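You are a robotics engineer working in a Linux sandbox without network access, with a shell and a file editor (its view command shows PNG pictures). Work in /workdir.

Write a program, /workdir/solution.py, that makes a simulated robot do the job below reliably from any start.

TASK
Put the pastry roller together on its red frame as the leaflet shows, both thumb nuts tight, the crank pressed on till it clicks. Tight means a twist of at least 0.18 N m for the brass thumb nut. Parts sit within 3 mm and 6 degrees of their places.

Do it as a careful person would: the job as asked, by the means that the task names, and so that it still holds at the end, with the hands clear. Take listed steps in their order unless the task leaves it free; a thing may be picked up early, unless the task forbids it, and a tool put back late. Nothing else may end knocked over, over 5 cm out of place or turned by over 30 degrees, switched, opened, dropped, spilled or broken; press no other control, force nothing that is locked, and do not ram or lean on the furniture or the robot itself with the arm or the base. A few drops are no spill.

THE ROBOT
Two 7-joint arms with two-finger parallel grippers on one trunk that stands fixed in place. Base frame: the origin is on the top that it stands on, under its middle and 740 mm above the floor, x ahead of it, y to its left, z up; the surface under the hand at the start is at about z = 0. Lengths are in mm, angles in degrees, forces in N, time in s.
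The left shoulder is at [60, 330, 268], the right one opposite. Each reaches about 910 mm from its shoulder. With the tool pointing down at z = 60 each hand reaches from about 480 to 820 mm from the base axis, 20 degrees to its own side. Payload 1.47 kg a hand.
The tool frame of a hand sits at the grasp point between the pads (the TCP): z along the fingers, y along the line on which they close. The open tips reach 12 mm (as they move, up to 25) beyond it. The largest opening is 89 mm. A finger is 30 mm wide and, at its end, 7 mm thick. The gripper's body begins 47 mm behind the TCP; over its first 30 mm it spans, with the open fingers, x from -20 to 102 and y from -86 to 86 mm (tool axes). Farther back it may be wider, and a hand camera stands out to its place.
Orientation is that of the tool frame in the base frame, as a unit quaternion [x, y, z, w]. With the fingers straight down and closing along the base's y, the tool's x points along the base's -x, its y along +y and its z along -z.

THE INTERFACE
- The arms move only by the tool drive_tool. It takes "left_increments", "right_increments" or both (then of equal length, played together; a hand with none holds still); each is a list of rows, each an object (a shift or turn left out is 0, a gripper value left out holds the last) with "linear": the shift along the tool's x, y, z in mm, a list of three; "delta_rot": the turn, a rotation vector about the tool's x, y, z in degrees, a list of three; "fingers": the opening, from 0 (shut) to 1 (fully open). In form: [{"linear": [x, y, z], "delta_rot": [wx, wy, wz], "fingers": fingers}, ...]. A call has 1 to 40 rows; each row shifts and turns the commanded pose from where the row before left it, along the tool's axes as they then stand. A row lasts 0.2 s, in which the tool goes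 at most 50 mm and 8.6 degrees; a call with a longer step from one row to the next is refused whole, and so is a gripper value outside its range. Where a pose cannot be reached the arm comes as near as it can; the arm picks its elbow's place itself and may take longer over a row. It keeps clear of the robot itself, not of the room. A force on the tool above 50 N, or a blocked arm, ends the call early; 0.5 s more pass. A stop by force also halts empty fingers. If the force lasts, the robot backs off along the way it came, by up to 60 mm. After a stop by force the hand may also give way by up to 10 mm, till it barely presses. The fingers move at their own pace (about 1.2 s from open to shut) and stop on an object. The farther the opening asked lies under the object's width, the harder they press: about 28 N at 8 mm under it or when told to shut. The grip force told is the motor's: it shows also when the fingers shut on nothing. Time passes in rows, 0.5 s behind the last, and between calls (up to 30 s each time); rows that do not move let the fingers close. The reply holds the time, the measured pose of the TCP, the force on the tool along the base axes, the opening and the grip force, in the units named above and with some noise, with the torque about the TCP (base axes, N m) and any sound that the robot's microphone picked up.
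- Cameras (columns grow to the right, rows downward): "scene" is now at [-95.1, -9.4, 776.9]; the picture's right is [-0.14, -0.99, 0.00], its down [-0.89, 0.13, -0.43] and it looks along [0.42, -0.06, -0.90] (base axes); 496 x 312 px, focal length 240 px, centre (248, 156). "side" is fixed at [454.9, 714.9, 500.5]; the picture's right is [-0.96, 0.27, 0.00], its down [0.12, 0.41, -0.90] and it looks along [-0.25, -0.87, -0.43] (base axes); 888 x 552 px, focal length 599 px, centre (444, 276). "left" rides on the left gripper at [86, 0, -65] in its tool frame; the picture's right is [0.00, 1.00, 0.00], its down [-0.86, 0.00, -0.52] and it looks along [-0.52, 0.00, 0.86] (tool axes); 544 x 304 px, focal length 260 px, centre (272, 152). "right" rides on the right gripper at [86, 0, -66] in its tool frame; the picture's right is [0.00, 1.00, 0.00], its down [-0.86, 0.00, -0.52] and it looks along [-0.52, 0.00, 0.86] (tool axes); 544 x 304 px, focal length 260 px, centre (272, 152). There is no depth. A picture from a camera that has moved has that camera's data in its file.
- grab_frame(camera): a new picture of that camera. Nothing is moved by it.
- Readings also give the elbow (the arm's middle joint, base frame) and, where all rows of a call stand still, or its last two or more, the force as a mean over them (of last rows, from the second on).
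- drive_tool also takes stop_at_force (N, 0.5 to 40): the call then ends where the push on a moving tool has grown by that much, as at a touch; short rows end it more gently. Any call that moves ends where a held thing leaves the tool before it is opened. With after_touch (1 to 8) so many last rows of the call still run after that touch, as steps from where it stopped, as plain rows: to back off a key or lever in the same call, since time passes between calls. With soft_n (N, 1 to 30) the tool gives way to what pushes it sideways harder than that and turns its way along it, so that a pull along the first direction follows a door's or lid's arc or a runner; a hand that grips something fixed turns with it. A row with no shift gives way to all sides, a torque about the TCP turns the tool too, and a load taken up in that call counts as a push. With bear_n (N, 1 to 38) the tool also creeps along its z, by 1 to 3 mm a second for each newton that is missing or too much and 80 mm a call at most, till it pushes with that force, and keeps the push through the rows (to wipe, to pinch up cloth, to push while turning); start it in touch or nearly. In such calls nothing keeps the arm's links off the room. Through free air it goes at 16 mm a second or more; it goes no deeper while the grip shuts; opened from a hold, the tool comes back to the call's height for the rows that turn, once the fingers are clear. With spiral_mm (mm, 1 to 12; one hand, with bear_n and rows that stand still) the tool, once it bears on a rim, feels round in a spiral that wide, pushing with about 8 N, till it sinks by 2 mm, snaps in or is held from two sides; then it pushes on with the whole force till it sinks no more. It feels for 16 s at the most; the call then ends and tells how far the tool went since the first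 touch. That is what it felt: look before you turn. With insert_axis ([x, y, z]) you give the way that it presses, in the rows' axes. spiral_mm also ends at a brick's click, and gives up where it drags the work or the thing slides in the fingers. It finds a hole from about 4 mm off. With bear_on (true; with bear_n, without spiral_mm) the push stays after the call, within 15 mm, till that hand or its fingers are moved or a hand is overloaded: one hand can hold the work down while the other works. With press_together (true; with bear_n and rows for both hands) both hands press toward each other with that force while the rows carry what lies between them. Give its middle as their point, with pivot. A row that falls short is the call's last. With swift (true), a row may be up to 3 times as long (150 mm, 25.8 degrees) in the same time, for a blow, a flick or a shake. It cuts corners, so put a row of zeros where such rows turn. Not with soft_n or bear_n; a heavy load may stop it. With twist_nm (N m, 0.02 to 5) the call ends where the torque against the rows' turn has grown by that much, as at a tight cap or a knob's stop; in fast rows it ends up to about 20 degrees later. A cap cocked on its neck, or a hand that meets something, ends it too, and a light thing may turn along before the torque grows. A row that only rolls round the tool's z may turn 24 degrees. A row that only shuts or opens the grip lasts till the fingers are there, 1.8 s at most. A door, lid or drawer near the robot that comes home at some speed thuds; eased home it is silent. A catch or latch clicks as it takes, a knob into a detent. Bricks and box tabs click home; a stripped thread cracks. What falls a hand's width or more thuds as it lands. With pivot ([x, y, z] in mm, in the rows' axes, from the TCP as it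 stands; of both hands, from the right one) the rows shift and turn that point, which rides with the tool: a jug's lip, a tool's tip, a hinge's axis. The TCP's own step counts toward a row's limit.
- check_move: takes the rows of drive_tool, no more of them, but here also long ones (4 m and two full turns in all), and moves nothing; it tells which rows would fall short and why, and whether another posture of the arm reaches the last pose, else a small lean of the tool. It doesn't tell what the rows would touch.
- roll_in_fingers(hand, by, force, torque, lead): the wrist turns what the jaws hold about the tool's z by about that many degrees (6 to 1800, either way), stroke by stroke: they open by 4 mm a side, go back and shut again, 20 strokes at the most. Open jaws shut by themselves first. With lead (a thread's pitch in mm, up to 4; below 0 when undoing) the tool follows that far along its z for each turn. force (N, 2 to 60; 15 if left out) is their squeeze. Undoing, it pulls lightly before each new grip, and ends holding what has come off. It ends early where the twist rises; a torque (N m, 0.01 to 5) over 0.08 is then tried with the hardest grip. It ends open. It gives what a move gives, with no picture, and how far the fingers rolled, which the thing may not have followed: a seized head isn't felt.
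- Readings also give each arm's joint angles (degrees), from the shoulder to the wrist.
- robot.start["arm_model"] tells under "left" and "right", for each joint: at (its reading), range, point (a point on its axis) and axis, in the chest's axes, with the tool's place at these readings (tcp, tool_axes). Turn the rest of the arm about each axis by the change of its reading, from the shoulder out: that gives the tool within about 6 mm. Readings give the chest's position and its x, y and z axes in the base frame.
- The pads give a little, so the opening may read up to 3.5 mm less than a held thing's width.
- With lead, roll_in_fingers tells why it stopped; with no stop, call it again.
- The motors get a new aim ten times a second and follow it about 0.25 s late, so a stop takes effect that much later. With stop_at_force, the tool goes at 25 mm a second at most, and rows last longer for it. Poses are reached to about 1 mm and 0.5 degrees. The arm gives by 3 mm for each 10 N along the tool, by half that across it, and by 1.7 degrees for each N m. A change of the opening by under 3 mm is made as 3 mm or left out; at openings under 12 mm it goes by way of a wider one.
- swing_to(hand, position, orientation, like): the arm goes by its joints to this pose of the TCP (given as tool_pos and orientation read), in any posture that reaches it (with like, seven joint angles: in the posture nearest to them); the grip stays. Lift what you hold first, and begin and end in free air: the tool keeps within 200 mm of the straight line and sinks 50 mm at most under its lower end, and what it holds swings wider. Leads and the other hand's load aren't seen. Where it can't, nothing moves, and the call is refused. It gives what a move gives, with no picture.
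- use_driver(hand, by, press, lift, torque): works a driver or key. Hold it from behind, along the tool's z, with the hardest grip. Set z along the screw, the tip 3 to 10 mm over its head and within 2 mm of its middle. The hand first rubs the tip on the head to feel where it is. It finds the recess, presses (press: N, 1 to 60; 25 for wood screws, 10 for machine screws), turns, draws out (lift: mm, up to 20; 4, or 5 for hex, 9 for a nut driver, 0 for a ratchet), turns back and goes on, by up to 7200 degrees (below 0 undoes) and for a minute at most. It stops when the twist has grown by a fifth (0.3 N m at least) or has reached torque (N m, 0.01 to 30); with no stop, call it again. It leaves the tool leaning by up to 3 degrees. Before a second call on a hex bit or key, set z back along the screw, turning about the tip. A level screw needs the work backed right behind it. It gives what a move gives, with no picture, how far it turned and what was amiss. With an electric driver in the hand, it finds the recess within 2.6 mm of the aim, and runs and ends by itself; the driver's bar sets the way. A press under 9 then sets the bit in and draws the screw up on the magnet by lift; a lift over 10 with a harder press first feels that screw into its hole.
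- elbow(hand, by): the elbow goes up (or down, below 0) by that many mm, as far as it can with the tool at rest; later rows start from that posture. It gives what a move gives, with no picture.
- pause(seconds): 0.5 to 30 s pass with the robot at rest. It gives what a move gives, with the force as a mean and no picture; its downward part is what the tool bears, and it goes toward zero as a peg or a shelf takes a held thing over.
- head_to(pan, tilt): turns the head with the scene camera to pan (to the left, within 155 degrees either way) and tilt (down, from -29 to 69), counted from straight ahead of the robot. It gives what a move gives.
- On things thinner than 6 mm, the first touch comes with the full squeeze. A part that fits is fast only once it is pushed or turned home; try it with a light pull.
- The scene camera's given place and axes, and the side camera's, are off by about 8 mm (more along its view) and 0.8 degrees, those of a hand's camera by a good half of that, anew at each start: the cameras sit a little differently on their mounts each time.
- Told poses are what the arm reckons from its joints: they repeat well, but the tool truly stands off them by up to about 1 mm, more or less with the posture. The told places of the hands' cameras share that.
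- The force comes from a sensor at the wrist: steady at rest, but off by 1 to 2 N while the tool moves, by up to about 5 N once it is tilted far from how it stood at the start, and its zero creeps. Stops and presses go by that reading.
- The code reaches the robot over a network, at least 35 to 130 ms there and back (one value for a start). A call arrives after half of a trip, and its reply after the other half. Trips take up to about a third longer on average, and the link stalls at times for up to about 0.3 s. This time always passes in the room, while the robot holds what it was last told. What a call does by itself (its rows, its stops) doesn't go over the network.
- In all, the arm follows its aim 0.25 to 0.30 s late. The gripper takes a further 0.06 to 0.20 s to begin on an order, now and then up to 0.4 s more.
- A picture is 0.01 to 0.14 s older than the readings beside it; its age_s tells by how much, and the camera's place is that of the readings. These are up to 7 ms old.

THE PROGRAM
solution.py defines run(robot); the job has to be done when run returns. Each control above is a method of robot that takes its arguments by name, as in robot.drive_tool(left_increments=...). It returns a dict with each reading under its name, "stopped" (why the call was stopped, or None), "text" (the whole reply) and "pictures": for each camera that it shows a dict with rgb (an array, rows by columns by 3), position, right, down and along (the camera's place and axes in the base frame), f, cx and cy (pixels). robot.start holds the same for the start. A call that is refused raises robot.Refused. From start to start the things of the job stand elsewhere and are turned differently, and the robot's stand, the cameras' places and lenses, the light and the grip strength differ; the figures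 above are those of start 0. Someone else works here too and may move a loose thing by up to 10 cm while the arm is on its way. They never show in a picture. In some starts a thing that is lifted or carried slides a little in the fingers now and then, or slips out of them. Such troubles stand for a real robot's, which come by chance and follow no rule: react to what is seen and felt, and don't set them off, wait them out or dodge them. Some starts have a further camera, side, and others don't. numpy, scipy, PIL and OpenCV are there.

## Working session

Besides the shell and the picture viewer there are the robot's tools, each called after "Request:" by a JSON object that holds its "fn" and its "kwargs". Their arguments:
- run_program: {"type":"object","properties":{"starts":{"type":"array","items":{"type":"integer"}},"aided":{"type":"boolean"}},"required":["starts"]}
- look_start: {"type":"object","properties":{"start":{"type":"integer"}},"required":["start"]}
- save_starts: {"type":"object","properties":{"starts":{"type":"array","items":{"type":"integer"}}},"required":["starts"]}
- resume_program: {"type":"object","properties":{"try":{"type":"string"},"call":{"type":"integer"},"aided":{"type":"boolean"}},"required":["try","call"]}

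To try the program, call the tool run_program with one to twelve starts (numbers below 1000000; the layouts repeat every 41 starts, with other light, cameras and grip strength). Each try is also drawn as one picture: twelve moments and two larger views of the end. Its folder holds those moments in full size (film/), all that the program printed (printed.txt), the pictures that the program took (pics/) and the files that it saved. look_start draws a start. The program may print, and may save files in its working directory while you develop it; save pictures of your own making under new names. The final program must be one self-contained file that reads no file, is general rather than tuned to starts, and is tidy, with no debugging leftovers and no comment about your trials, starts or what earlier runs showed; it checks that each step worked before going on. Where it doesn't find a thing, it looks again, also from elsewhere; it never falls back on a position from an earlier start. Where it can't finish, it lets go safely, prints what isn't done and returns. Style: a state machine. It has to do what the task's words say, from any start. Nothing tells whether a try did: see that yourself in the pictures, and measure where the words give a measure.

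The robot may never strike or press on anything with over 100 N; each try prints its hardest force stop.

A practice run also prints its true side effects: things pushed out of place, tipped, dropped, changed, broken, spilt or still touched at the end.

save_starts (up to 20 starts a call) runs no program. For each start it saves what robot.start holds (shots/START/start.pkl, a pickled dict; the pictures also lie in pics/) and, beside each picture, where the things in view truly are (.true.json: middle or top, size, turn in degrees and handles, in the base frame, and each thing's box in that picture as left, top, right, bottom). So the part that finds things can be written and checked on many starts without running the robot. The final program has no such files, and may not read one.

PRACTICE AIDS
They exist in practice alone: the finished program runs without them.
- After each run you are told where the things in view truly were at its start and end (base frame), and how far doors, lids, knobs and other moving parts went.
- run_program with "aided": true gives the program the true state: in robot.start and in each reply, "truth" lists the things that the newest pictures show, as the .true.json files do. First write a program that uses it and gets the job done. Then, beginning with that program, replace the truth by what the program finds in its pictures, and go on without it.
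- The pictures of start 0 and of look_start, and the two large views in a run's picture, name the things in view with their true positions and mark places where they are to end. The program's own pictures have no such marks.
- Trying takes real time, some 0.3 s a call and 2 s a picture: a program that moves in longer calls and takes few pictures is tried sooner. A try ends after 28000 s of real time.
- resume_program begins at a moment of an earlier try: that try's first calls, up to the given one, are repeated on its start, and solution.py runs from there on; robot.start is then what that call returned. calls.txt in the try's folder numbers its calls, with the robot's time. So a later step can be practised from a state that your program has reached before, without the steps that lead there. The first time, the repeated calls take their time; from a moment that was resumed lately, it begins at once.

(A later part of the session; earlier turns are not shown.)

```bash
cd /workdir; cat src/40_vision.py src/45_find.py
```

```text
# ---------------------------------------------------------------- pictures

CAMERA_IN_TOOL = pose((86.3, 0, -66), np.array([[0, 1, 0], [-0.8566, 0, -0.516], [-0.516, 0, 0.8566]]).T)
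MOUNT_SLACK = np.array([3.0, 3.0, 6.0, 0.6, 0.6, 0.6])
HEADING_STEP = 15


class Camera:
    """What is learnt about a hand camera: how it truly sits, and how the wooden top looks in it."""

    def __init__(self):
        self.error = np.zeros(6)
        self.calibrated = False
        self.wood = None


def grown(mask, pixels):
    size = 2 * abs(pixels) + 1
    change = cv2.dilate if pixels > 0 else cv2.erode
    return change(mask.astype(np.uint8), cv2.getStructuringElement(cv2.MORPH_ELLIPSE, (size, size))) > 0


def sample(image, pixels):
    pixels = pixels.astype(np.float32)
    return cv2.remap(image, pixels[..., 0], pixels[..., 1], cv2.INTER_LINEAR, borderMode=cv2.BORDER_REPLICATE)


class View:
    """One picture of a hand camera."""

    def __init__(self, picture, camera, tool, opening):
        self.focal, self.centre = picture["f"], np.array([picture["cx"], picture["cy"]]) - 0.5
        self.rgb = np.asarray(picture["rgb"])
        self.size = self.rgb.shape[:2]
        self.camera, self.tool, self.opening = camera, tool, opening
        self.load = []

    @property
    def eye(self):
        return self.tool @ CAMERA_IN_TOOL @ nudge(self.camera.error)

    def project(self, points):
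        local = carry(inverse(self.eye), points)
        return local[..., :2] / np.maximum(local[..., 2:], 12.0) * self.focal + self.centre

    def ground(self, pixels, height):
        """Where the rays of pixels meet a level plane."""
        eye = self.eye
        rays = (np.asarray(pixels, float) - self.centre) / self.focal @ eye[:3, :2].T + eye[:3, 2]
        return eye[:3, 3] + rays * (height - eye[2, 3]) / np.minimum(rays[..., 2:], -0.05)

    def within(self, pixels, rim=2):
        return np.all((pixels >= rim) & (pixels <= np.array(self.size[::-1]) - 1 - rim), -1)

    def paint(self, shape, place):
        """The mask of the pixels that a shape covers."""
        mask = np.zeros(self.size, np.uint8)
        corners = np.round(np.clip(self.project(carry(place, shape.hull)), -9000, 9000) * 8).astype(np.int32)
        for outline in np.split(corners, shape.splits):
            cv2.fillConvexPoly(mask, cv2.convexHull(outline), 1, shift=3)
        return mask > 0

    def roots(self):
        return np.sqrt(self.rgb.astype(np.float32) + 6)

    def tones(self):
        """Lightness, warmth and greenness of every pixel, counted from those of the wood."""
        red, green, blue = np.log(cv2.GaussianBlur(self.rgb.astype(np.float32), (0, 0), 0.7) + 8).transpose(2, 0, 1)
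        tones = np.stack([(red + green) / 2, red - blue, green - (red + blue) / 2], 2)
        some = tones[::4, ::4]
        if self.camera.wood is None:
            ahead = self.ground(np.mgrid[:self.size[0]:4, :self.size[1]:4][::-1].transpose(1, 2, 0), 0)[..., 0]
            self.camera.wood = np.median(some[(ahead > 100) & (ahead < 430) & (some[..., 1] > 0.15)], 0)
        wooden = np.all(np.abs(some - self.camera.wood) < (0.8, 0.17, 0.06), 2)
        return tones - (np.median(some[wooden], 0) if wooden.mean() > 0.04 else self.camera.wood).astype(np.float32)

    def colours(self):
        """Masks of the pixels of each colour."""
        light, warm, green = self.tones.transpose(2, 0, 1)
        red, blue = (green < -0.22) & (warm > -0.25), warm < -0.92
        dark = ((light < -0.3) & (warm < -0.2) & (light + 2 * warm < -1.05) | (light + warm < -0.95)) & ~blue & ~red
        pale = (warm < -0.27) & (light > -0.75) & ~blue & ~red
        gold = (green > 0.11) & (warm > -0.3) | (light > 0.36) & (green > 0.0) & (warm < -0.12)
        wood = ~(red | blue | dark | pale | gold) & (warm < 0.45)
        glare = (light > 0.36) & grown(gold, 7)
        return {"red": red, "blue": blue, "dark": dark, "pale": pale, "gold": gold | glare, "wood": wood}

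    def edge_distances(self):
        """For each heading on the table, how many pixels it is to the nearest edge that runs that way."""
        smooth = cv2.GaussianBlur(self.roots, (0, 0), 0.9)
        vivid = 2 * smooth - smooth.mean(2, keepdims=True)
        slopes = np.stack([cv2.Sobel(vivid, cv2.CV_32F, *order) for order in ((1, 0), (0, 1))], 3)
        slopes = np.take_along_axis(slopes, norm(slopes).argmax(2)[..., None, None], 2)[:, :, 0]
        across, down = (100 * slopes).astype(np.int16).transpose(2, 0, 1).copy()
        rows, columns = np.nonzero(cv2.Canny(across, down, 130, 230, L2gradient=True))
        pixels, tangents = np.column_stack([columns, rows]), unit(slopes[rows, columns, ::-1] * (-1, 1))
        headings = heading_of(self.ground(pixels + tangents, 0) - self.ground(pixels, 0))
        distances = []
        for heading in range(0, 180, HEADING_STEP):
            elsewhere = np.ones(self.size, np.uint8)
            elsewhere[rows, columns] = np.abs((headings - heading + 90) % 180 - 90) > 20
            distances.append(cv2.distanceTransform(elsewhere, cv2.DIST_L2, 3))
        return np.array(distances)

    def fingers(self, margin):
        """The mask of the hand's own fingers, with a margin in pixels."""
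        return grown(self.paint(Shape(finger_solids(self.opening)), self.tool), margin)

    def seek_edges(self, pixels, normals, reach, colour=None):
        """How far along its normal the nearest strong edge lies from each pixel, and its contrast.

        With a colour, only the borders of that colour count as edges.
        """
        image = self.roots if colour is None else np.dstack([self.colours[colour].astype(np.float32) * 2] * 3)
        steps = np.arange(-reach - 1, reach + 1.01, 0.5)
        line, aside = pixels[:, None] + steps[:, None] * normals[:, None], normals[:, None, ::-1] * (-1, 1)
        profile = sum(sample(image, line + side * aside) for side in (-1, 0, 1)) / 3
        change, steps = profile[:, 2:] - profile[:, :-2], steps[1:-1]
        grey = change.mean(2, keepdims=True)
        contrast = np.sqrt(grey[..., 0] ** 2 + 4 * np.mean((change - grey) ** 2, 2)).astype(float)
        peaks = (contrast[:, 1:-1] >= contrast[:, 2:]) & (contrast[:, 1:-1] > contrast[:, :-2])
        merit = peaks * contrast[:, 1:-1] * np.exp(-0.5 * (steps[1:-1] / (0.6 * reach)) ** 2)
        rows, best = np.arange(len(pixels)), merit.argmax(1) + 1
        before, peak, after = (contrast[rows, best + k] for k in (-1, 0, 1))
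        fine = np.clip(0.25 * (before - after) / np.minimum(before - 2 * peak + after, -1e-6), -0.5, 0.5)
        return steps[best] + fine, np.where(merit.max(1) > 0, peak, 0.0)


# ---------------------------------------------------------------- fitting shapes to pictures

class Edges:
    """The edges of a shape that show in a view, and the edges of the picture that lie next to them."""

    def __init__(self, shape, place, view, blocked, others, reach, colour):
        eye = view.eye
        distance = norm(carry(place, shape.middle) - eye[:3, 3])
        step = 2.0 ** np.clip(round(math.log2(3.0 * distance / view.focal)), 0, 2)
        points, tangents, out, shows = shape.edges(carry(inverse(place), eye[:3, 3]), step)
        points, tangents, self.outline = carry(place, points), tangents @ place[:3, :3].T, norm(out) > 0
        pixels = view.project(points)
        self.expected = np.sum(shows & self.outline)
        shows &= (self.outline | (colour is None)) & view.within(pixels, 3) & (carry(inverse(eye), points)[:, 2] > 30)
        shows[shows] = ~blocked[tuple(np.round(pixels[shows]).astype(int).T[::-1])]
        for other, at in [*others, *view.load]:
            shows[shows] = ~other.hides(carry(inverse(at), points[shows]), carry(inverse(at), eye[:3, 3]))
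        self.points, self.pixels, self.outline = points[shows], pixels[shows], self.outline[shows]
        self.normals = unit(view.project(self.points + 0.1 * tangents[shows]) - self.pixels)[:, ::-1] * (-1, 1)
        self.local = carry(inverse(eye), self.points)
        rate = view.focal / self.local[:, 2:]
        depthward = -np.sum(self.normals * self.local[:, :2], 1, keepdims=True) / self.local[:, 2:]
        self.slope = rate * np.hstack([self.normals, depthward])
        self.offsets, self.contrast = (view.seek_edges(self.pixels, self.normals, reach, colour) if shows.any()
                                       else np.zeros((2, 0)))
        self.view = view

    def by_pose(self, pivot):
        """How the edges move in the picture as the shape is nudged about a pivot."""
        slope = self.slope @ (inverse(pivot) @ self.view.eye)[:3, :3].T
        return np.hstack([slope, np.radians(np.cross(carry(inverse(pivot), self.points), slope))])

    def by_mount(self):
        return -np.hstack([self.slope, np.radians(np.cross(self.local, self.slope))])


class Fit:
    """Moves a shape till its edges lie on those of the pictures.

    The slack tells how far it may be shifted along and turned about the pivot's axes.  The
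    others are shapes that may hide it.  The given cameras' mounts are fitted too.
    """

    def __init__(self, shape, guess, views, slack, pivot=None, others=(), reaches=(4, 2.5, 1.5, 1.5), cameras=(),
                 margin=2, colour=None):
        pivot = shift(*carry(guess, shape.middle)) if pivot is None else pivot
        slack = np.concatenate([np.maximum(slack, 1e-4)] + [MOUNT_SLACK] * len(cameras))
        state = np.concatenate([np.zeros(6)] + [camera.error for camera in cameras])
        masks = [view.fingers(margin if view.camera.calibrated else 14) for view in views]
        self.place = guess
        for reach in reaches:
            self.edges = [Edges(shape, self.place, view, mask, others, reach, colour)
                          for view, mask in zip(views, masks)]
            slopes = np.vstack([np.hstack([edges.by_pose(pivot @ shift(*state[:3]))]
                                          + [edges.by_mount() * (edges.view.camera is camera) for camera in cameras])
                                for edges in self.edges])
            offsets, contrast, outline = (np.concatenate([getattr(edges, name) for edges in self.edges])
                                          for name in ("offsets", "contrast", "outline"))
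            trust = np.clip((contrast - 0.15) / 0.6, 0, 1) * np.where(outline, 1.0, 0.5) / 0.8 ** 2
            change = np.zeros(len(state))
            for _ in range(8):
                weighted = slopes.T * (trust / (1 + ((offsets - slopes @ change) / (0.3 * reach)) ** 2))
                change = np.linalg.solve(weighted @ slopes + np.diag(slack ** -2.0),
                                         weighted @ offsets - state / slack ** 2)
            state += change
            self.place = pivot @ nudge(state[:6]) @ inverse(pivot) @ guess
            for k, camera in enumerate(cameras):
                camera.error = state[6 * k + 6:6 * k + 12].copy()
        met = np.clip((contrast - 0.15) / 0.3, 0, 1) * np.exp(-((offsets - slopes @ change) / 0.9) ** 4)
        self.moved = state[:6]
        self.seen = outline.sum() / max(sum(edges.expected for edges in self.edges), 1)
        self.support = met[outline].sum() / (outline.sum() + 2)
        self.detail = met[~outline].sum() / ((~outline).sum() + 2)


# ---------------------------------------------------------------- finding things

ON_TOP = np.array([8.0, 8.0, 0.3, 0.0, 0.0, 12.0])
ASKEW = np.array([8.0, 8.0, 8.0, 8.0, 8.0, 12.0])


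class Stencil:
    """A thing in one of its stances as seen from above, for a quick search through a picture.

    It has points on the level edges, with their headings, and points of each colour.  They are
    counted from an anchor, which has the first colour.
    """

    def __init__(self, kind, stance):
        self.colour, mark = kind.marks[0]
        anchor = carry(stance, mark.solids[0].hull().mean(0))
        self.height, self.place, self.pitch = anchor[2], shift(*-anchor) @ stance, kind.size ** 0.75 / 8
        points, tangents, _, shows = kind.shape.edges(carry(inverse(self.place), 2000 * Z), 2.0)
        points, tangents = carry(self.place, points), tangents @ stance[:3, :3].T
        level = shows & (np.abs(tangents[:, 2]) < 0.6)
        points, tangents = points[level], tangents[level]
        rarity = np.cumsum(np.sum(np.abs(tangents @ tangents.T) > 0.7, 1) ** -0.6)
        chosen = np.searchsorted(rarity, along(72, 1) * rarity[-1])
        self.points, self.headings = points[chosen], heading_of(tangents[chosen])
        self.marks = [(colour, carry(self.place, np.random.default_rng(0).choice(mark.cloud(4.0), 24)))
                      for colour, mark in kind.marks]

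    def spots(self, view, coloured, level, wanted):
        """Where the anchor may be, judging by the colour."""
        points = view.ground(np.argwhere(coloured)[:, ::-1], level + self.height)
        cells = np.round(points[norm(points - view.eye[:3, 3]) < 600] / self.pitch) @ (1, 1j, 0)
        spots = np.outer(np.unique(cells), (1, -1j, 0)).real * self.pitch + (level + self.height) * Z
        return spots[wanted(spots)]

    def guesses(self, view, level, wanted):
        """Places at which the stencil suits the picture, each with a score."""
        clear = ~view.fingers(3 if view.camera.calibrated else 14)
        distances = np.pad(np.where(clear, view.edge_distances, 99), ((0, 0), (1, 1), (1, 1)), constant_values=99)
        coloured = {colour: np.pad(grown(view.colours[colour], round(self.pitch / 2)) & clear, 1)
                    for colour, _ in self.marks}
        spots, found = self.spots(view, grown(view.colours[self.colour], 1) & clear, level, wanted), []
        to_eye = inverse(view.eye)
        local = carry(to_eye, spots).astype(np.float32)

        def pixels(origins, offsets):
            x, y, depth = origins.T[..., None] + (to_eye[:3, :3] @ offsets.T).astype(np.float32)[:, None]
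            scale = view.focal / np.maximum(depth, 12)
            return tuple(np.clip(side * scale + centre + 1.5, 0, size + 1).astype(np.int32)
                         for side, centre, size in zip((y, x), view.centre[::-1].tolist(), view.size))

        for yaw in 360 * along(2 * np.pi * norm(self.points).max(), 1.7 * self.pitch):
            filled = np.min([coloured[colour][pixels(local, carry(spin(Z * yaw), points))].mean(1)
                             for colour, points in self.marks], 0)
            some = np.flatnonzero(filled > 0.4)
            ways = np.round((self.headings + yaw) / HEADING_STEP).astype(int) % len(distances)
            misses = distances[(ways, *pixels(local[some], carry(spin(Z * yaw), self.points)))]
            leeway = 1 + 0.8 * self.pitch * view.focal / local[some, 2:]
            scores = np.maximum(1 - (misses / leeway) ** 2, 0).mean(1) * np.minimum(filled[some] + 0.3, 1)
            found += [(scores[k], flat(*spots[some[k]], yaw) @ self.place)
                      for k in np.argsort(-scores)[:12] if scores[k] > 0.3]
        return found


@functools.cache
def stencils(kind):
    return [Stencil(kind, stance) for stance in kind.stances]


def guesses(view, kind, fallen, level, wanted):
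    """The most likely places of a kind of thing in one view."""
    kept = []
    for stencil in stencils(kind) if fallen else stencils(kind)[:1]:
        spots = []
        for _, place in sorted(stencil.guesses(view, level, wanted), key=lambda guess: -guess[0]):
            spot = carry(place, kind.shape.middle)
            close = [other for at, other in spots if norm(spot - at) < 0.4 * kind.size]
            if len(close) < 3 and len(spots) < 12 and all(kind.gap(place, other) > kind.size / 8 for other in close):
                spots.append((spot, place))
        kept += [place for _, place in spots]
    return kept


class Sighting:
    """A thing fitted to views from a guess, and how well they bear it out.

    The likeness goes by the edges.  The merit also asks that it has its colour and stands apart
    from its ground, and the proof that most of it shows.
    """

    def __init__(self, kind, guess, views, slack=ON_TOP, others=(), **options):
        self.kind = kind
        self.fit = Fit(kind.shape, guess, views, slack, others=others, **options)
        self.place = self.fit.place
        self.spot = carry(self.place, kind.shape.middle)
        inside, beside = np.zeros((len(kind.marks), 2)), np.zeros(2)
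        for view in views:
            clear, whole = ~view.fingers(3), view.paint(kind.shape, self.place)
            for other, at in others:
                if norm(carry(at, other.middle) - view.eye[:3, 3]) < norm(self.spot - view.eye[:3, 3]):
                    clear &= ~view.paint(other, at)
            cores = [grown(view.paint(mark, self.place), -1) & clear for _, mark in kind.marks]
            inside += [(view.colours[colour][core].sum(), core.sum()) for (colour, _), core in zip(kind.marks, cores)]
            if cores[0].any():
                rim = grown(whole, 5) & ~grown(whole, 2) & clear
                unlike = norm((view.tones[rim] - np.median(view.tones[cores[0]], 0)) / (0.3, 0.2, 0.1)) > 1
                beside += np.maximum(view.colours["wood"][rim], 0.65 * unlike).sum(), rim.sum()
        self.filled, self.apart = np.min((inside[:, 0] + 1) / (inside[:, 1] + 2)), (beside[0] + 3) / (beside[1] + 3)
        edges = (1 - kind.inner) * self.fit.support + kind.inner * self.fit.detail
        coloured = min(1.0, self.filled / (0.7 if kind.marks[0][0] in ("dark", "blue") else 0.45))
        self.likeness = edges * (0.7 + 0.3 * min(1.0, self.filled / 0.45))
        self.merit = edges * coloured * min(1.0, self.apart / 0.75)
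        self.proof = self.merit * min(1.0, self.fit.seen / 0.85)


def showing(views, shape, place):
    """The views that hold most of a shape."""
    return [view for view in views if view.within(view.project(carry(place, shape.corners))).mean() > 0.5]


def overlap(one, two):
    """Whether two things, each with a kind and a place, claim the same piece of the top."""
    first, second = ({*map(tuple, carry(thing.place, thing.kind.cloud)[:, :2] // 5)} for thing in (one, two))
    return len(first & second) > 0.2 * min(len(first), len(second))


def search(kind, views, fallen=False, level=0.0, wanted=lambda spots: spots[:, 0] > -100, others=(), slack=ON_TOP):
    """Sightings of a kind of thing at different spots, the best first; a fallen one may lie any way."""
    first = [Sighting(kind, guess, [view], others=others, reaches=(6, 4, 2.5, 1.5))
             for view in views for guess in guesses(view, kind, fallen, level, wanted)]
    kept = []
    for sighting in sorted(first, key=lambda found: -found.proof):
        if sighting.proof > 0.3 and sum(norm(sighting.spot - other.spot) < 30 for other in kept) < 3:
            kept.append(sighting)
    found = []
    for sighting in kept:
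        fitting = [view for view in showing(views, kind.shape, sighting.place) if view.camera.calibrated]
        reaches = (8, 6, 4, 2.5, 1.5, 1.5)[0 if slack is ASKEW else 2:]
        found.append(Sighting(kind, sighting.place, fitting, slack, others, reaches=reaches) if fitting else sighting)
    found.sort(key=lambda sighting: -sighting.merit)
    return [one for k, one in enumerate(found) if not any(overlap(one, two) for two in found[:k])]


def calibrate(rough, views):
    """Fits the frame and the cameras' mounts together; gives the frame's sighting."""
    cameras = [camera for camera in {view.camera for view in views} if sum(view.camera is camera for view in views) > 1]
    slack, rough = (30, 30, 0, 0, 0, 8), shift(z=-rough[2, 3]) @ rough
    body = Fit(FRAME_BODY, rough, views, slack, reaches=(24, 16, 10, 6, 4, 3), cameras=cameras, colour="red").place
    both_ways = [body @ shift(*FRAME_BODY.middle) @ spin(Z * yaw) @ shift(*-FRAME_BODY.middle) for yaw in (0, 180)]
    pins = [Fit(FRAME_PINS, place, views, (1, 1, 1, 0, 0, 0.3), reaches=(3, 2, 1.5)) for place in both_ways]
    place = both_ways[np.argmax([fit.support for fit in pins])]
    for camera in cameras:
        camera.calibrated = True
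    return Sighting(FRAME, place, views, slack, reaches=(4, 2.5, 1.5, 1.5, 1.5), cameras=cameras, margin=4)
```

```bash
cd /workdir; cat src/50_arm.py src/60_room.py
```

```text
# ---------------------------------------------------------------- the arms

FINGERS_DOWN = spin(Y * 180)
FULL_OPENING = 88.8
UPPER_ARM, FOREARM, WRIST = np.array([[52.5, 0, 293], [-77.5, 0, 342.5], [-76, 0, 246.8]])


def turns(axis, angles):
    """Rotation matrices about one axis, for one angle or many."""
    angles = np.radians(angles)[..., None, None]
    cross = np.cross(np.eye(3), axis)
    return np.eye(3) + np.sin(angles) * cross + (1 - np.cos(angles)) * (cross @ cross)


class Kinematics:
    """The postures of one arm, with its elbow up."""

    def __init__(self, model, chest):
        self.shoulder = np.array(model["point"][0]) + chest
        self.signs = np.where(np.arange(7) % 2, 1.0, np.sign(model["axis"][0][2]))
        self.limits = np.array(model["range"])

    def links(self, joints):
        """Where the elbow and the wrist are, and the tool's pose."""
        matrices = [turns(axis, angle) for axis, angle in zip((Z, Y, Z, Y, Z, Y, Z), joints * self.signs)]
        upper = matrices[0] @ matrices[1] @ matrices[2]
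        lower = upper @ matrices[3]
        hand = lower @ matrices[4] @ matrices[5]
        elbow = self.shoulder + upper @ UPPER_ARM
        wrist = elbow + lower @ FOREARM
        return elbow, wrist, pose(wrist + hand @ WRIST, hand @ matrices[6] @ turns(Z, 180.0))

    def tool(self, joints):
        return self.links(joints)[2]

    def postures(self, tool):
        """Joint angles that reach a pose, for a fan of angles of the last joint."""
        last = np.arange(-172.0, 173.0, 2.0)
        wrist = tool[:3, :3] @ turns(Z, -last - 180)
        reach = tool[:3, 3] - wrist @ WRIST - self.shoulder
        cosine = (norm(reach) ** 2 - UPPER_ARM @ UPPER_ARM - FOREARM @ FOREARM) / (2 * norm(UPPER_ARM) * norm(FOREARM))
        bend = np.degrees(np.arccos(np.clip(cosine, -1, 1)) + math.atan2(UPPER_ARM[0], UPPER_ARM[2])
                          - math.atan2(FOREARM[0], FOREARM[2]))
        local, reach, hinge = unit(UPPER_ARM @ turns(Y, bend) + FOREARM), unit(reach), wrist[:, :, 1]
        first = unit(reach - hinge * np.sum(reach * hinge, 1)[:, None])
        share = local[:, 2:] / np.sum(reach * first, 1)[:, None]
        valid = (np.abs(cosine) < 1) & (np.abs(share[:, 0]) < 1)
        found = []
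        for side in (-1, 1):
            forward = first * share + side * np.cross(hinge, first) * np.sqrt(np.maximum(1 - share ** 2, 0))
            across = unit(reach - forward * local[:, 2:]) * np.sign(local[:, :1])
            lower = np.stack([across, np.cross(forward, across), forward], 2)
            upper, rest = lower @ turns(Y, -bend), lower.transpose(0, 2, 1) @ wrist
            lean = np.where(upper[:, 2, 0] > 0, -1.0, 1.0)
            angles = np.degrees([np.arctan2(lean * upper[:, 1, 2], lean * upper[:, 0, 2]),
                                 lean * np.arccos(np.clip(upper[:, 2, 2], -1, 1)),
                                 np.arctan2(lean * upper[:, 2, 1], -lean * upper[:, 2, 0]), np.radians(bend),
                                 np.arctan2(-rest[:, 0, 1], rest[:, 1, 1]),
                                 np.arctan2(-rest[:, 2, 0], rest[:, 2, 2]), np.radians(last)])
            found.append((angles.T * self.signs)[valid])
        return np.concatenate(found)

    def best(self, tool):
        """The most natural posture for a pose and its strain; (None, inf) where there is none."""
        joints = self.postures(tool)
        room = np.minimum(joints - self.limits[:, 0], self.limits[:, 1] - joints)
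        swivel = np.abs(joints[:, 2] * np.sin(np.radians(joints[:, 1])))
        fit = (room.min(1) > 3) & (swivel < 20) & (np.abs(joints[:, 4]) < 110) & (joints[:, 5] > 8)
        fit &= (joints[:, 3] > 36) & (np.abs(joints[:, 0]) < 160)
        if not fit.any():
            return None, math.inf
        strain = np.sum(np.maximum(1 - room / (30, 30, 30, 25, 30, 30, 50), 0) ** 2, 1) * 4
        strain += (swivel / 12) ** 2 + (joints[:, 2] / 120) ** 2 + (joints[:, 4] / 90) ** 2
        strain += np.maximum(1 - (joints[:, 3] - 23) / 40, 0) ** 2 * 6 + np.maximum(1 - joints[:, 5] / 30, 0) ** 2 * 3
        pick = np.argmin(np.where(fit, strain, math.inf))
        return joints[pick], strain[pick]


class Trouble(Exception):
    """A step did not go as planned."""


class Arm:
    """One arm with its gripper and camera."""

    def __init__(self, robot, hand):
        self.robot, self.hand = robot, hand
        self.kinematics = Kinematics(robot.start["arm_model"][hand], np.array(robot.start["chest position"]))
        self.camera = Camera()
        self.take(robot.start)
        self.aim = self.tool

    def take(self, reply):
        """Notes the readings of a reply."""
        def reading(name):
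            return np.array(reply[f"{self.hand}_{name}"], float)

        self.tool = pose(reading("tool_pos"), Rotation.from_quat(reading("orientation")).as_matrix())
        self.force, self.torque, self.joints = reading("contact_force"), reading("ft_torque"), reading("joint angles")
        self.opening, self.squeeze = float(reading("grip_width")), float(reading("grip_force"))
        self.stopped, self.text = reply["stopped"], reply["text"]
        self.short = f"{self.hand} hand out of reach" in self.text
        self.heard_click = any("snap" in line or "click" in line for line in self.text.splitlines() if "heard" in line)

    def holds(self, width):
        return self.opening > width - min(4, width / 2)

    def call(self, control, **arguments):
        """Runs a control that decides by itself where the tool ends."""
        self.take(getattr(self.robot, control)(hand=self.hand, **arguments))
        self.aim = self.tool

    def rows(self, way, stride, swing=8.4):
        """The rows that lead from the commanded pose through the poses of a way."""
        rows, at = [], self.aim
        for goal in way:
            step, turn = goal[:3, 3] - at[:3, 3], turn_of(inverse(at) @ goal)
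            count = max(1, math.ceil(norm(step) / stride), math.ceil(norm(turn) / swing))
            for k in range(count):
                axes = (at @ spin(turn * k / count))[:3, :3]
                rows.append({"linear": (step @ axes / count).tolist(), "delta_rot": (turn / count).tolist()})
            at = goal
        return rows

    def drive(self, *way, stride=45.0, opening=None, rest=0, **options):
        """Moves through the poses of a way; True if it got to the end."""
        rows = self.rows(way, stride) + [{} for _ in range(rest)]
        if opening is not None:
            rows[0]["fingers"] = min(opening / FULL_OPENING, 1.0)
        for first in range(0, len(rows), 40):
            self.take(self.robot.drive_tool(**{f"{self.hand}_increments": rows[first:first + 40]}, **options))
            if self.stopped or self.short:
                self.aim = self.tool
                return False
        self.aim = way[-1] if way else self.aim
        return True

    def go(self, *way, **options):
        """Moves through free air."""
        if not self.drive(*way, **options):
            raise Trouble(f"the {self.hand} arm: {self.stopped or 'a pose is out of reach'}")
        if norm(self.tool[:3, 3] - self.aim[:3, 3]) > 2.5:
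            self.aim = self.tool

    def reaches(self, *way):
        """Asks the robot whether it can follow a way."""
        rows = self.rows(way if len(way) < 30 else [way[0], *way[1:-4:2], *way[-4:]], 400.0, 90.0)
        return "fall short" not in self.robot.check_move(**{f"{self.hand}_increments": rows[:40]})["text"]

    def grip(self, opening):
        self.drive(opening=opening, rest=1)

    def step_to(self, goal, **options):
        """Moves to a pose nearby, allowing for a part of what the tool stands off its aim."""
        return self.drive(shift(*0.3 * (self.aim - self.tool)[:3, 3]) @ goal, rest=2, **options)

    def arc(self, start, goal):
        """A way between two poses that turns the joints evenly; the start lies near the tool."""
        joints, _ = self.kinematics.best(goal)
        if joints is None:
            raise Trouble(f"the {self.hand} arm has no posture for a pose")
        first, last = self.kinematics.tool(self.joints), self.kinematics.tool(joints)
        count = 1 + int(max(norm(goal[:3, 3] - start[:3, 3]) / 42, norm(turn_of(inverse(first) @ goal)) / 8,
                            abs(joints[6] - self.joints[6]) / 8))
        way = []
        for share in np.arange(1, count) / count:
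            between = self.kinematics.tool(self.joints + share * (joints - self.joints))
            between[:3, 3] += (1 - share) * (start - first)[:3, 3] + share * (goal - last)[:3, 3]
            between[0, 3] = min(between[0, 3], max(start[0, 3], goal[0, 3], 380))
            between[2, 3] = (1 - share) * start[2, 3] + share * goal[2, 3]
            way.append(between)
        return way + [goal]

    def swing(self, goal):
        """Climbs, then goes by the joints to a high pose and into its most natural posture; True if it did."""
        joints, _ = self.kinematics.best(goal)
        if not (self.drive(raised(self.aim, 300)) or self.drive(shift(x=100) @ raised(self.aim, 300))):
            return False
        try:
            self.call("swing_to", position=goal[:3, 3].tolist(), like=joints.tolist(),
                      orientation=Rotation.from_matrix(goal[:3, :3]).as_quat().tolist())
        except self.robot.Refused:
            return False
        return not self.stopped

    def raise_elbow(self):
        if abs(self.joints[2] * math.sin(math.radians(self.joints[1]))) > 14:
            self.call("elbow", by=200)

    def look(self):
        return View(self.robot.grab_frame(camera=self.hand)["pictures"][self.hand], self.camera, self.tool, self.opening)



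# ---------------------------------------------------------------- the room

CELL, REVIEWED = 5.0, 190.0
CELLS = np.stack(np.meshgrid(np.arange(-100, 760, CELL), np.arange(-950, 600, CELL), 0.0, indexing="ij"), -1)[:, :, 0]
STANDS = Shape([upright(60, y, zs, radius) for y in (-330, 330) for zs, radius in (((0, 12), 64), ((0, 330), 50))]
               + [upright(0, 0, (0, 110), 50), Rod((0, 0, 100), (-50, 0, 450), 30)])
STANDS_CLOUD = STANDS.cloud(10.0)
OVERHANGS = Shape([Box((-40, 160), (y - 100, y + 100), (30, 400)) for y in (-330, 330)])


def distances_to(mask):
    return CELL * cv2.distanceTransform((~mask).view(np.uint8), cv2.DIST_L2, 5)


def cell_of(points):
    indices = np.round((np.asarray(points)[..., :2] - CELLS[0, 0, :2]) / CELL).astype(int)
    return tuple(np.clip(indices, 0, np.array(CELLS.shape[:2]) - 1).T)


def footprint(points):
    mask = np.zeros(CELLS.shape[:2], bool)
    mask[cell_of(points)] = True
    return mask


class Thing:
    """A loose part and where it lies."""

    def __init__(self, kind, place):
        self.kind = kind
        self.lies_at(place)

    @property
    def spot(self):
        return carry(self.place, self.kind.shape.middle)

    @property
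    def slack(self):
        return ON_TOP if self.kind.lowest(self.place) < 1 else ASKEW / 4

    def lies_at(self, place):
        self.place = self.kind.grounded(place) if self.kind.lowest(place) < 2.5 else place


class Stray(Thing):
    """Something of a colour that covers some cells of the top and isn't recognised."""

    def __init__(self, cells, colour):
        (x, y), (length, width), yaw = cv2.minAreaRect(cells[:, :2].astype(np.float32))
        shape = Shape([Box((-length / 2, length / 2), (-width / 2, width / 2), (0, 20))])
        super().__init__(Kind("stray", shape, colour), flat(x, y, 0, yaw))
        self.colour = colour


class Room:
    """What is known of the place: the bare wood, the leaflets behind it, the frame and the parts."""

    def __init__(self):
        self.bare = np.zeros(CELLS.shape[:2], bool)
        self.frame, self.measured, self.built, self.loose = None, False, [], []
        self.backdrop = self.strange = np.zeros((0, 3))

    def note_wood(self, view):
        """Marks the wood that a view shows; brown drawings on a leaflet don't join the top's front."""
        _, labels = cv2.connectedComponents(grown(view.colours["wood"] & ~view.fingers(4), -1).view(np.uint8))
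        pixels = view.project(CELLS)
        inside = view.within(pixels) & (carry(inverse(view.eye), CELLS)[..., 2] > 30)
        pieces = np.zeros(self.bare.shape, int)
        pieces[inside] = labels[tuple(np.round(pixels[inside]).astype(int).T[::-1])]
        self.bare |= np.isin(pieces, pieces[CELLS[..., 0] < 400]) & (pieces > 0)

    def search_table(self, kind, views, fallen):
        """Sightings of a kind of part on or at the wood round the frame."""
        near = distances_to(self.bare) < 45

        def on_wood(spots):
            return ((spots[:, 0] > -30) & (np.abs(spots[:, 1] - self.frame[1, 3]) < 520) & near[cell_of(spots)]
                    & (norm(spots - (-30, 0, 0)) > 90))

        return search(kind, views, fallen, 0.0, on_wood, self.shapes())

    def search_frame(self, kind, views):
        """Sightings of a kind of part that has fallen on the frame's deck or on the work."""
        top = max([DECK_Z + 20] + [carry(place, built.shape.hull)[:, 2].max() for built, place in self.built])
        levels = [(DECK_Z, ON_TOP)] + [(level, ASKEW) for level in np.arange(DECK_Z + 5, top + 10, 13)]
        return [found for level, slack in levels
                for found in search(kind, views, True, level, self.is_over_frame, self.shapes(), slack)]

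    def review(self, views, centre):
        """Fits the loose parts round a spot anew; forgets the strays and what isn't there any more."""
        for thing in [thing for thing in self.loose if norm(thing.spot - centre) < REVIEWED]:
            sighting = Sighting(thing.kind, thing.place, views, thing.slack, self.shapes(), reaches=(6, 4, 2.5, 1.5))
            log("review", thing.kind.name, thing.spot, sighting.fit.moved, np.array([sighting.merit, sighting.fit.seen]))  #dev
            if isinstance(thing, Stray) or sighting.merit < 0.3 and sighting.fit.seen > 0.5:
                self.loose.remove(thing)
            elif sighting.merit > 0.5:
                thing.lies_at(sighting.place)

    def note_strays(self, views, centre):
        """Notes what else stands round a spot where there was bare wood."""
        covered = grown(self.bare, -1) & (norm(CELLS - centre * (1, 1, 0)) < REVIEWED - 20)
        votes = {colour: np.zeros(covered.shape) for colour in ("red", "blue", "dark", "pale", "gold")}
        known = [(STANDS, np.eye(4)), *self.shapes(), *((thing.kind.shape, thing.place) for thing in self.loose)]
        for view in views:
            pixels = view.project(CELLS + 4 * Z)
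            covered &= view.within(pixels)
            at = tuple(np.round(pixels * covered[..., None]).astype(int).T[::-1].transpose(0, 2, 1))
            open_to_view = ~grown(np.any([view.paint(*shape) for shape in known], 0) | view.fingers(1), 4)[at]
            covered &= ~view.colours["wood"][at]
            votes = {colour: count + (view.colours[colour][at] & open_to_view) for colour, count in votes.items()}
        covered &= sum(votes.values()) > 0
        solid = cv2.morphologyEx(covered.view(np.uint8), cv2.MORPH_OPEN, np.ones((3, 3), np.uint8))
        count, labels = cv2.connectedComponents(solid)
        for blob in (labels == label for label in range(1, count)):
            if np.mean(sum(votes.values())[blob] > 1) > 0.2:
                self.loose.append(Stray(CELLS[blob], max(votes, key=lambda colour: votes[colour][blob].sum())))
                log("stray", self.loose[-1].colour, self.loose[-1].spot, blob.sum())  #dev

    def is_over_frame(self, spots, margin=15):
        return FRAME_BODY.distance(carry(inverse(self.frame), spots * (1, 1, 0) + 40 * Z)) < margin

    def is_in_the_work(self, thing):
        """Whether a thing would reach into the frame or into what is on it."""
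        points = carry(thing.place, thing.kind.cloud)
        return any(np.mean(shape.distance(carry(inverse(at), points)) < -1.5) > 0.03 for shape, at in self.shapes())

    def lying(self, kind):
        return [thing for thing in self.loose if thing.kind is kind]

    def round_about(self, things):
        """Some loose things and those that lie close to them."""
        points = np.vstack([carry(thing.place, thing.kind.cloud) for thing in things])
        return [other for other in self.loose if Obstacles.gap(other.kind.shape, other.place, points) < 25]

    def outline(self):
        """Takes all that rises behind the wood for leaflets, and all else that is unknown for low things."""
        self.bare |= grown(footprint(self.cloud()), 2)
        xs, ys, (frame_x, frame_y) = CELLS[:, 0, 0], CELLS[0, :, 1], self.frame[:2, 3]
        hidden = ~grown(grown(self.bare, -1), 1) | (CELLS[..., 0] > xs[-24])
        deep = cv2.morphologyEx(hidden.view(np.uint8), cv2.MORPH_OPEN, np.ones((21, 1), np.uint8)) > 0
        fronts = xs[np.argmax(deep & (CELLS[..., 0] > frame_x + 125), 0)] - CELL
        wall = np.median(fronts[np.abs(ys - frame_y) < 150]) + 185
        self.backdrop = np.array([(min(front + 0.72 * z, wall), y, z)
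                                  for front, y in zip(fronts[::2], ys[::2]) for z in range(0, 480, 12)])
        edges = CELLS[~grown(self.bare, 1) & grown(self.bare, 5) & (CELLS[..., 0] < fronts)]
        self.strange = np.vstack([edges + 15 * Z, edges + 35 * Z])

    def standing(self):
        """The frame and what is on it, as kinds and places."""
        return [(FRAME, self.frame)] + self.built

    def shapes(self):
        return [(kind.shape, place) for kind, place in self.standing()]

    def cloud(self, without=None):
        things = self.standing() + [(thing.kind, thing.place) for thing in self.loose if thing is not without]
        return np.vstack([carry(place, kind.cloud) for kind, place in things])

    def obstacles(self, without=None):
        return Obstacles(self.cloud(without), self.backdrop, self.strange)

    def free_spots(self, radius):
        """Spots on the wood that have so much room round them, with the room that each has."""
        room = distances_to(~self.bare | footprint(self.cloud()))[::4, ::4]
        spots = CELLS[::4, ::4]
        offset = spots - self.frame[:3, 3]
        good = (room > radius) & (spots[..., 0] > 130) & (offset[..., 0] < 130) & (np.abs(offset[..., 1]) < 360)
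        return spots[good], room[good]


class Obstacles:
    """Points on all that a hand must keep clear of."""

    def __init__(self, things, backdrop, strange):
        self.points = np.vstack([things, backdrop, STANDS_CLOUD])
        self.margins = np.repeat([0.0, 7.0, 7.0], [len(things), len(backdrop), len(STANDS_CLOUD)])
        self.tall, self.strange = np.vstack([things[things[:, 2] > 90], backdrop[::3]]), strange

    @staticmethod
    def gap(shape, place, points, margins=0.0):
        """The least distance from a shape to points, as far as 30 mm."""
        local = carry(inverse(place), points)
        near = largest(np.maximum(shape.corners[0] - local, local - shape.corners[-1])) < 37
        return np.min(shape.distance(local[near]) - np.broadcast_to(margins, len(points))[near], initial=30.0)

    def clearance(self, shape, place):
        return self.gap(shape, place, self.points, self.margins)

    def load_clearance(self, kind, place):
        """A carried part also has to stay out of the room round the arms' stands."""
        return min(self.clearance(kind.shape, place), OVERHANGS.distance(carry(place, kind.shape.hull)).min() + 10)

    def cost(self, arm, tool, opening):
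        """How awkward it is for an arm to be at a pose; infinite where it can't be."""
        joints, strain = arm.kinematics.best(tool)
        if joints is None:
            return math.inf
        hand = hand_shape(round(opening))
        elbow, wrist, _ = arm.kinematics.links(joints)
        gap = min(self.clearance(hand, tool), Rod(wrist, elbow, 70).distance(self.tall).min())
        if gap < 1.5 or carry(tool, hand.hull)[:, 2].min() < 0.5:
            return math.inf
        spots = np.array([tool[:2, 3], wrist[:2]])
        crowding = max(230 - norm(spots - arm.kinematics.shoulder[:2] * (1, -1)).min(), 0) / 6
        crowding += max(crowding - 4, 0) ** 2 + max(140 - norm(spots).min(), 0) / 12
        return (strain + crowding + 6 * max(1 - gap / 12, 0) ** 2
                + 3 * np.clip(1 - self.gap(hand, tool, self.strange) / 8, 0, 2))
```

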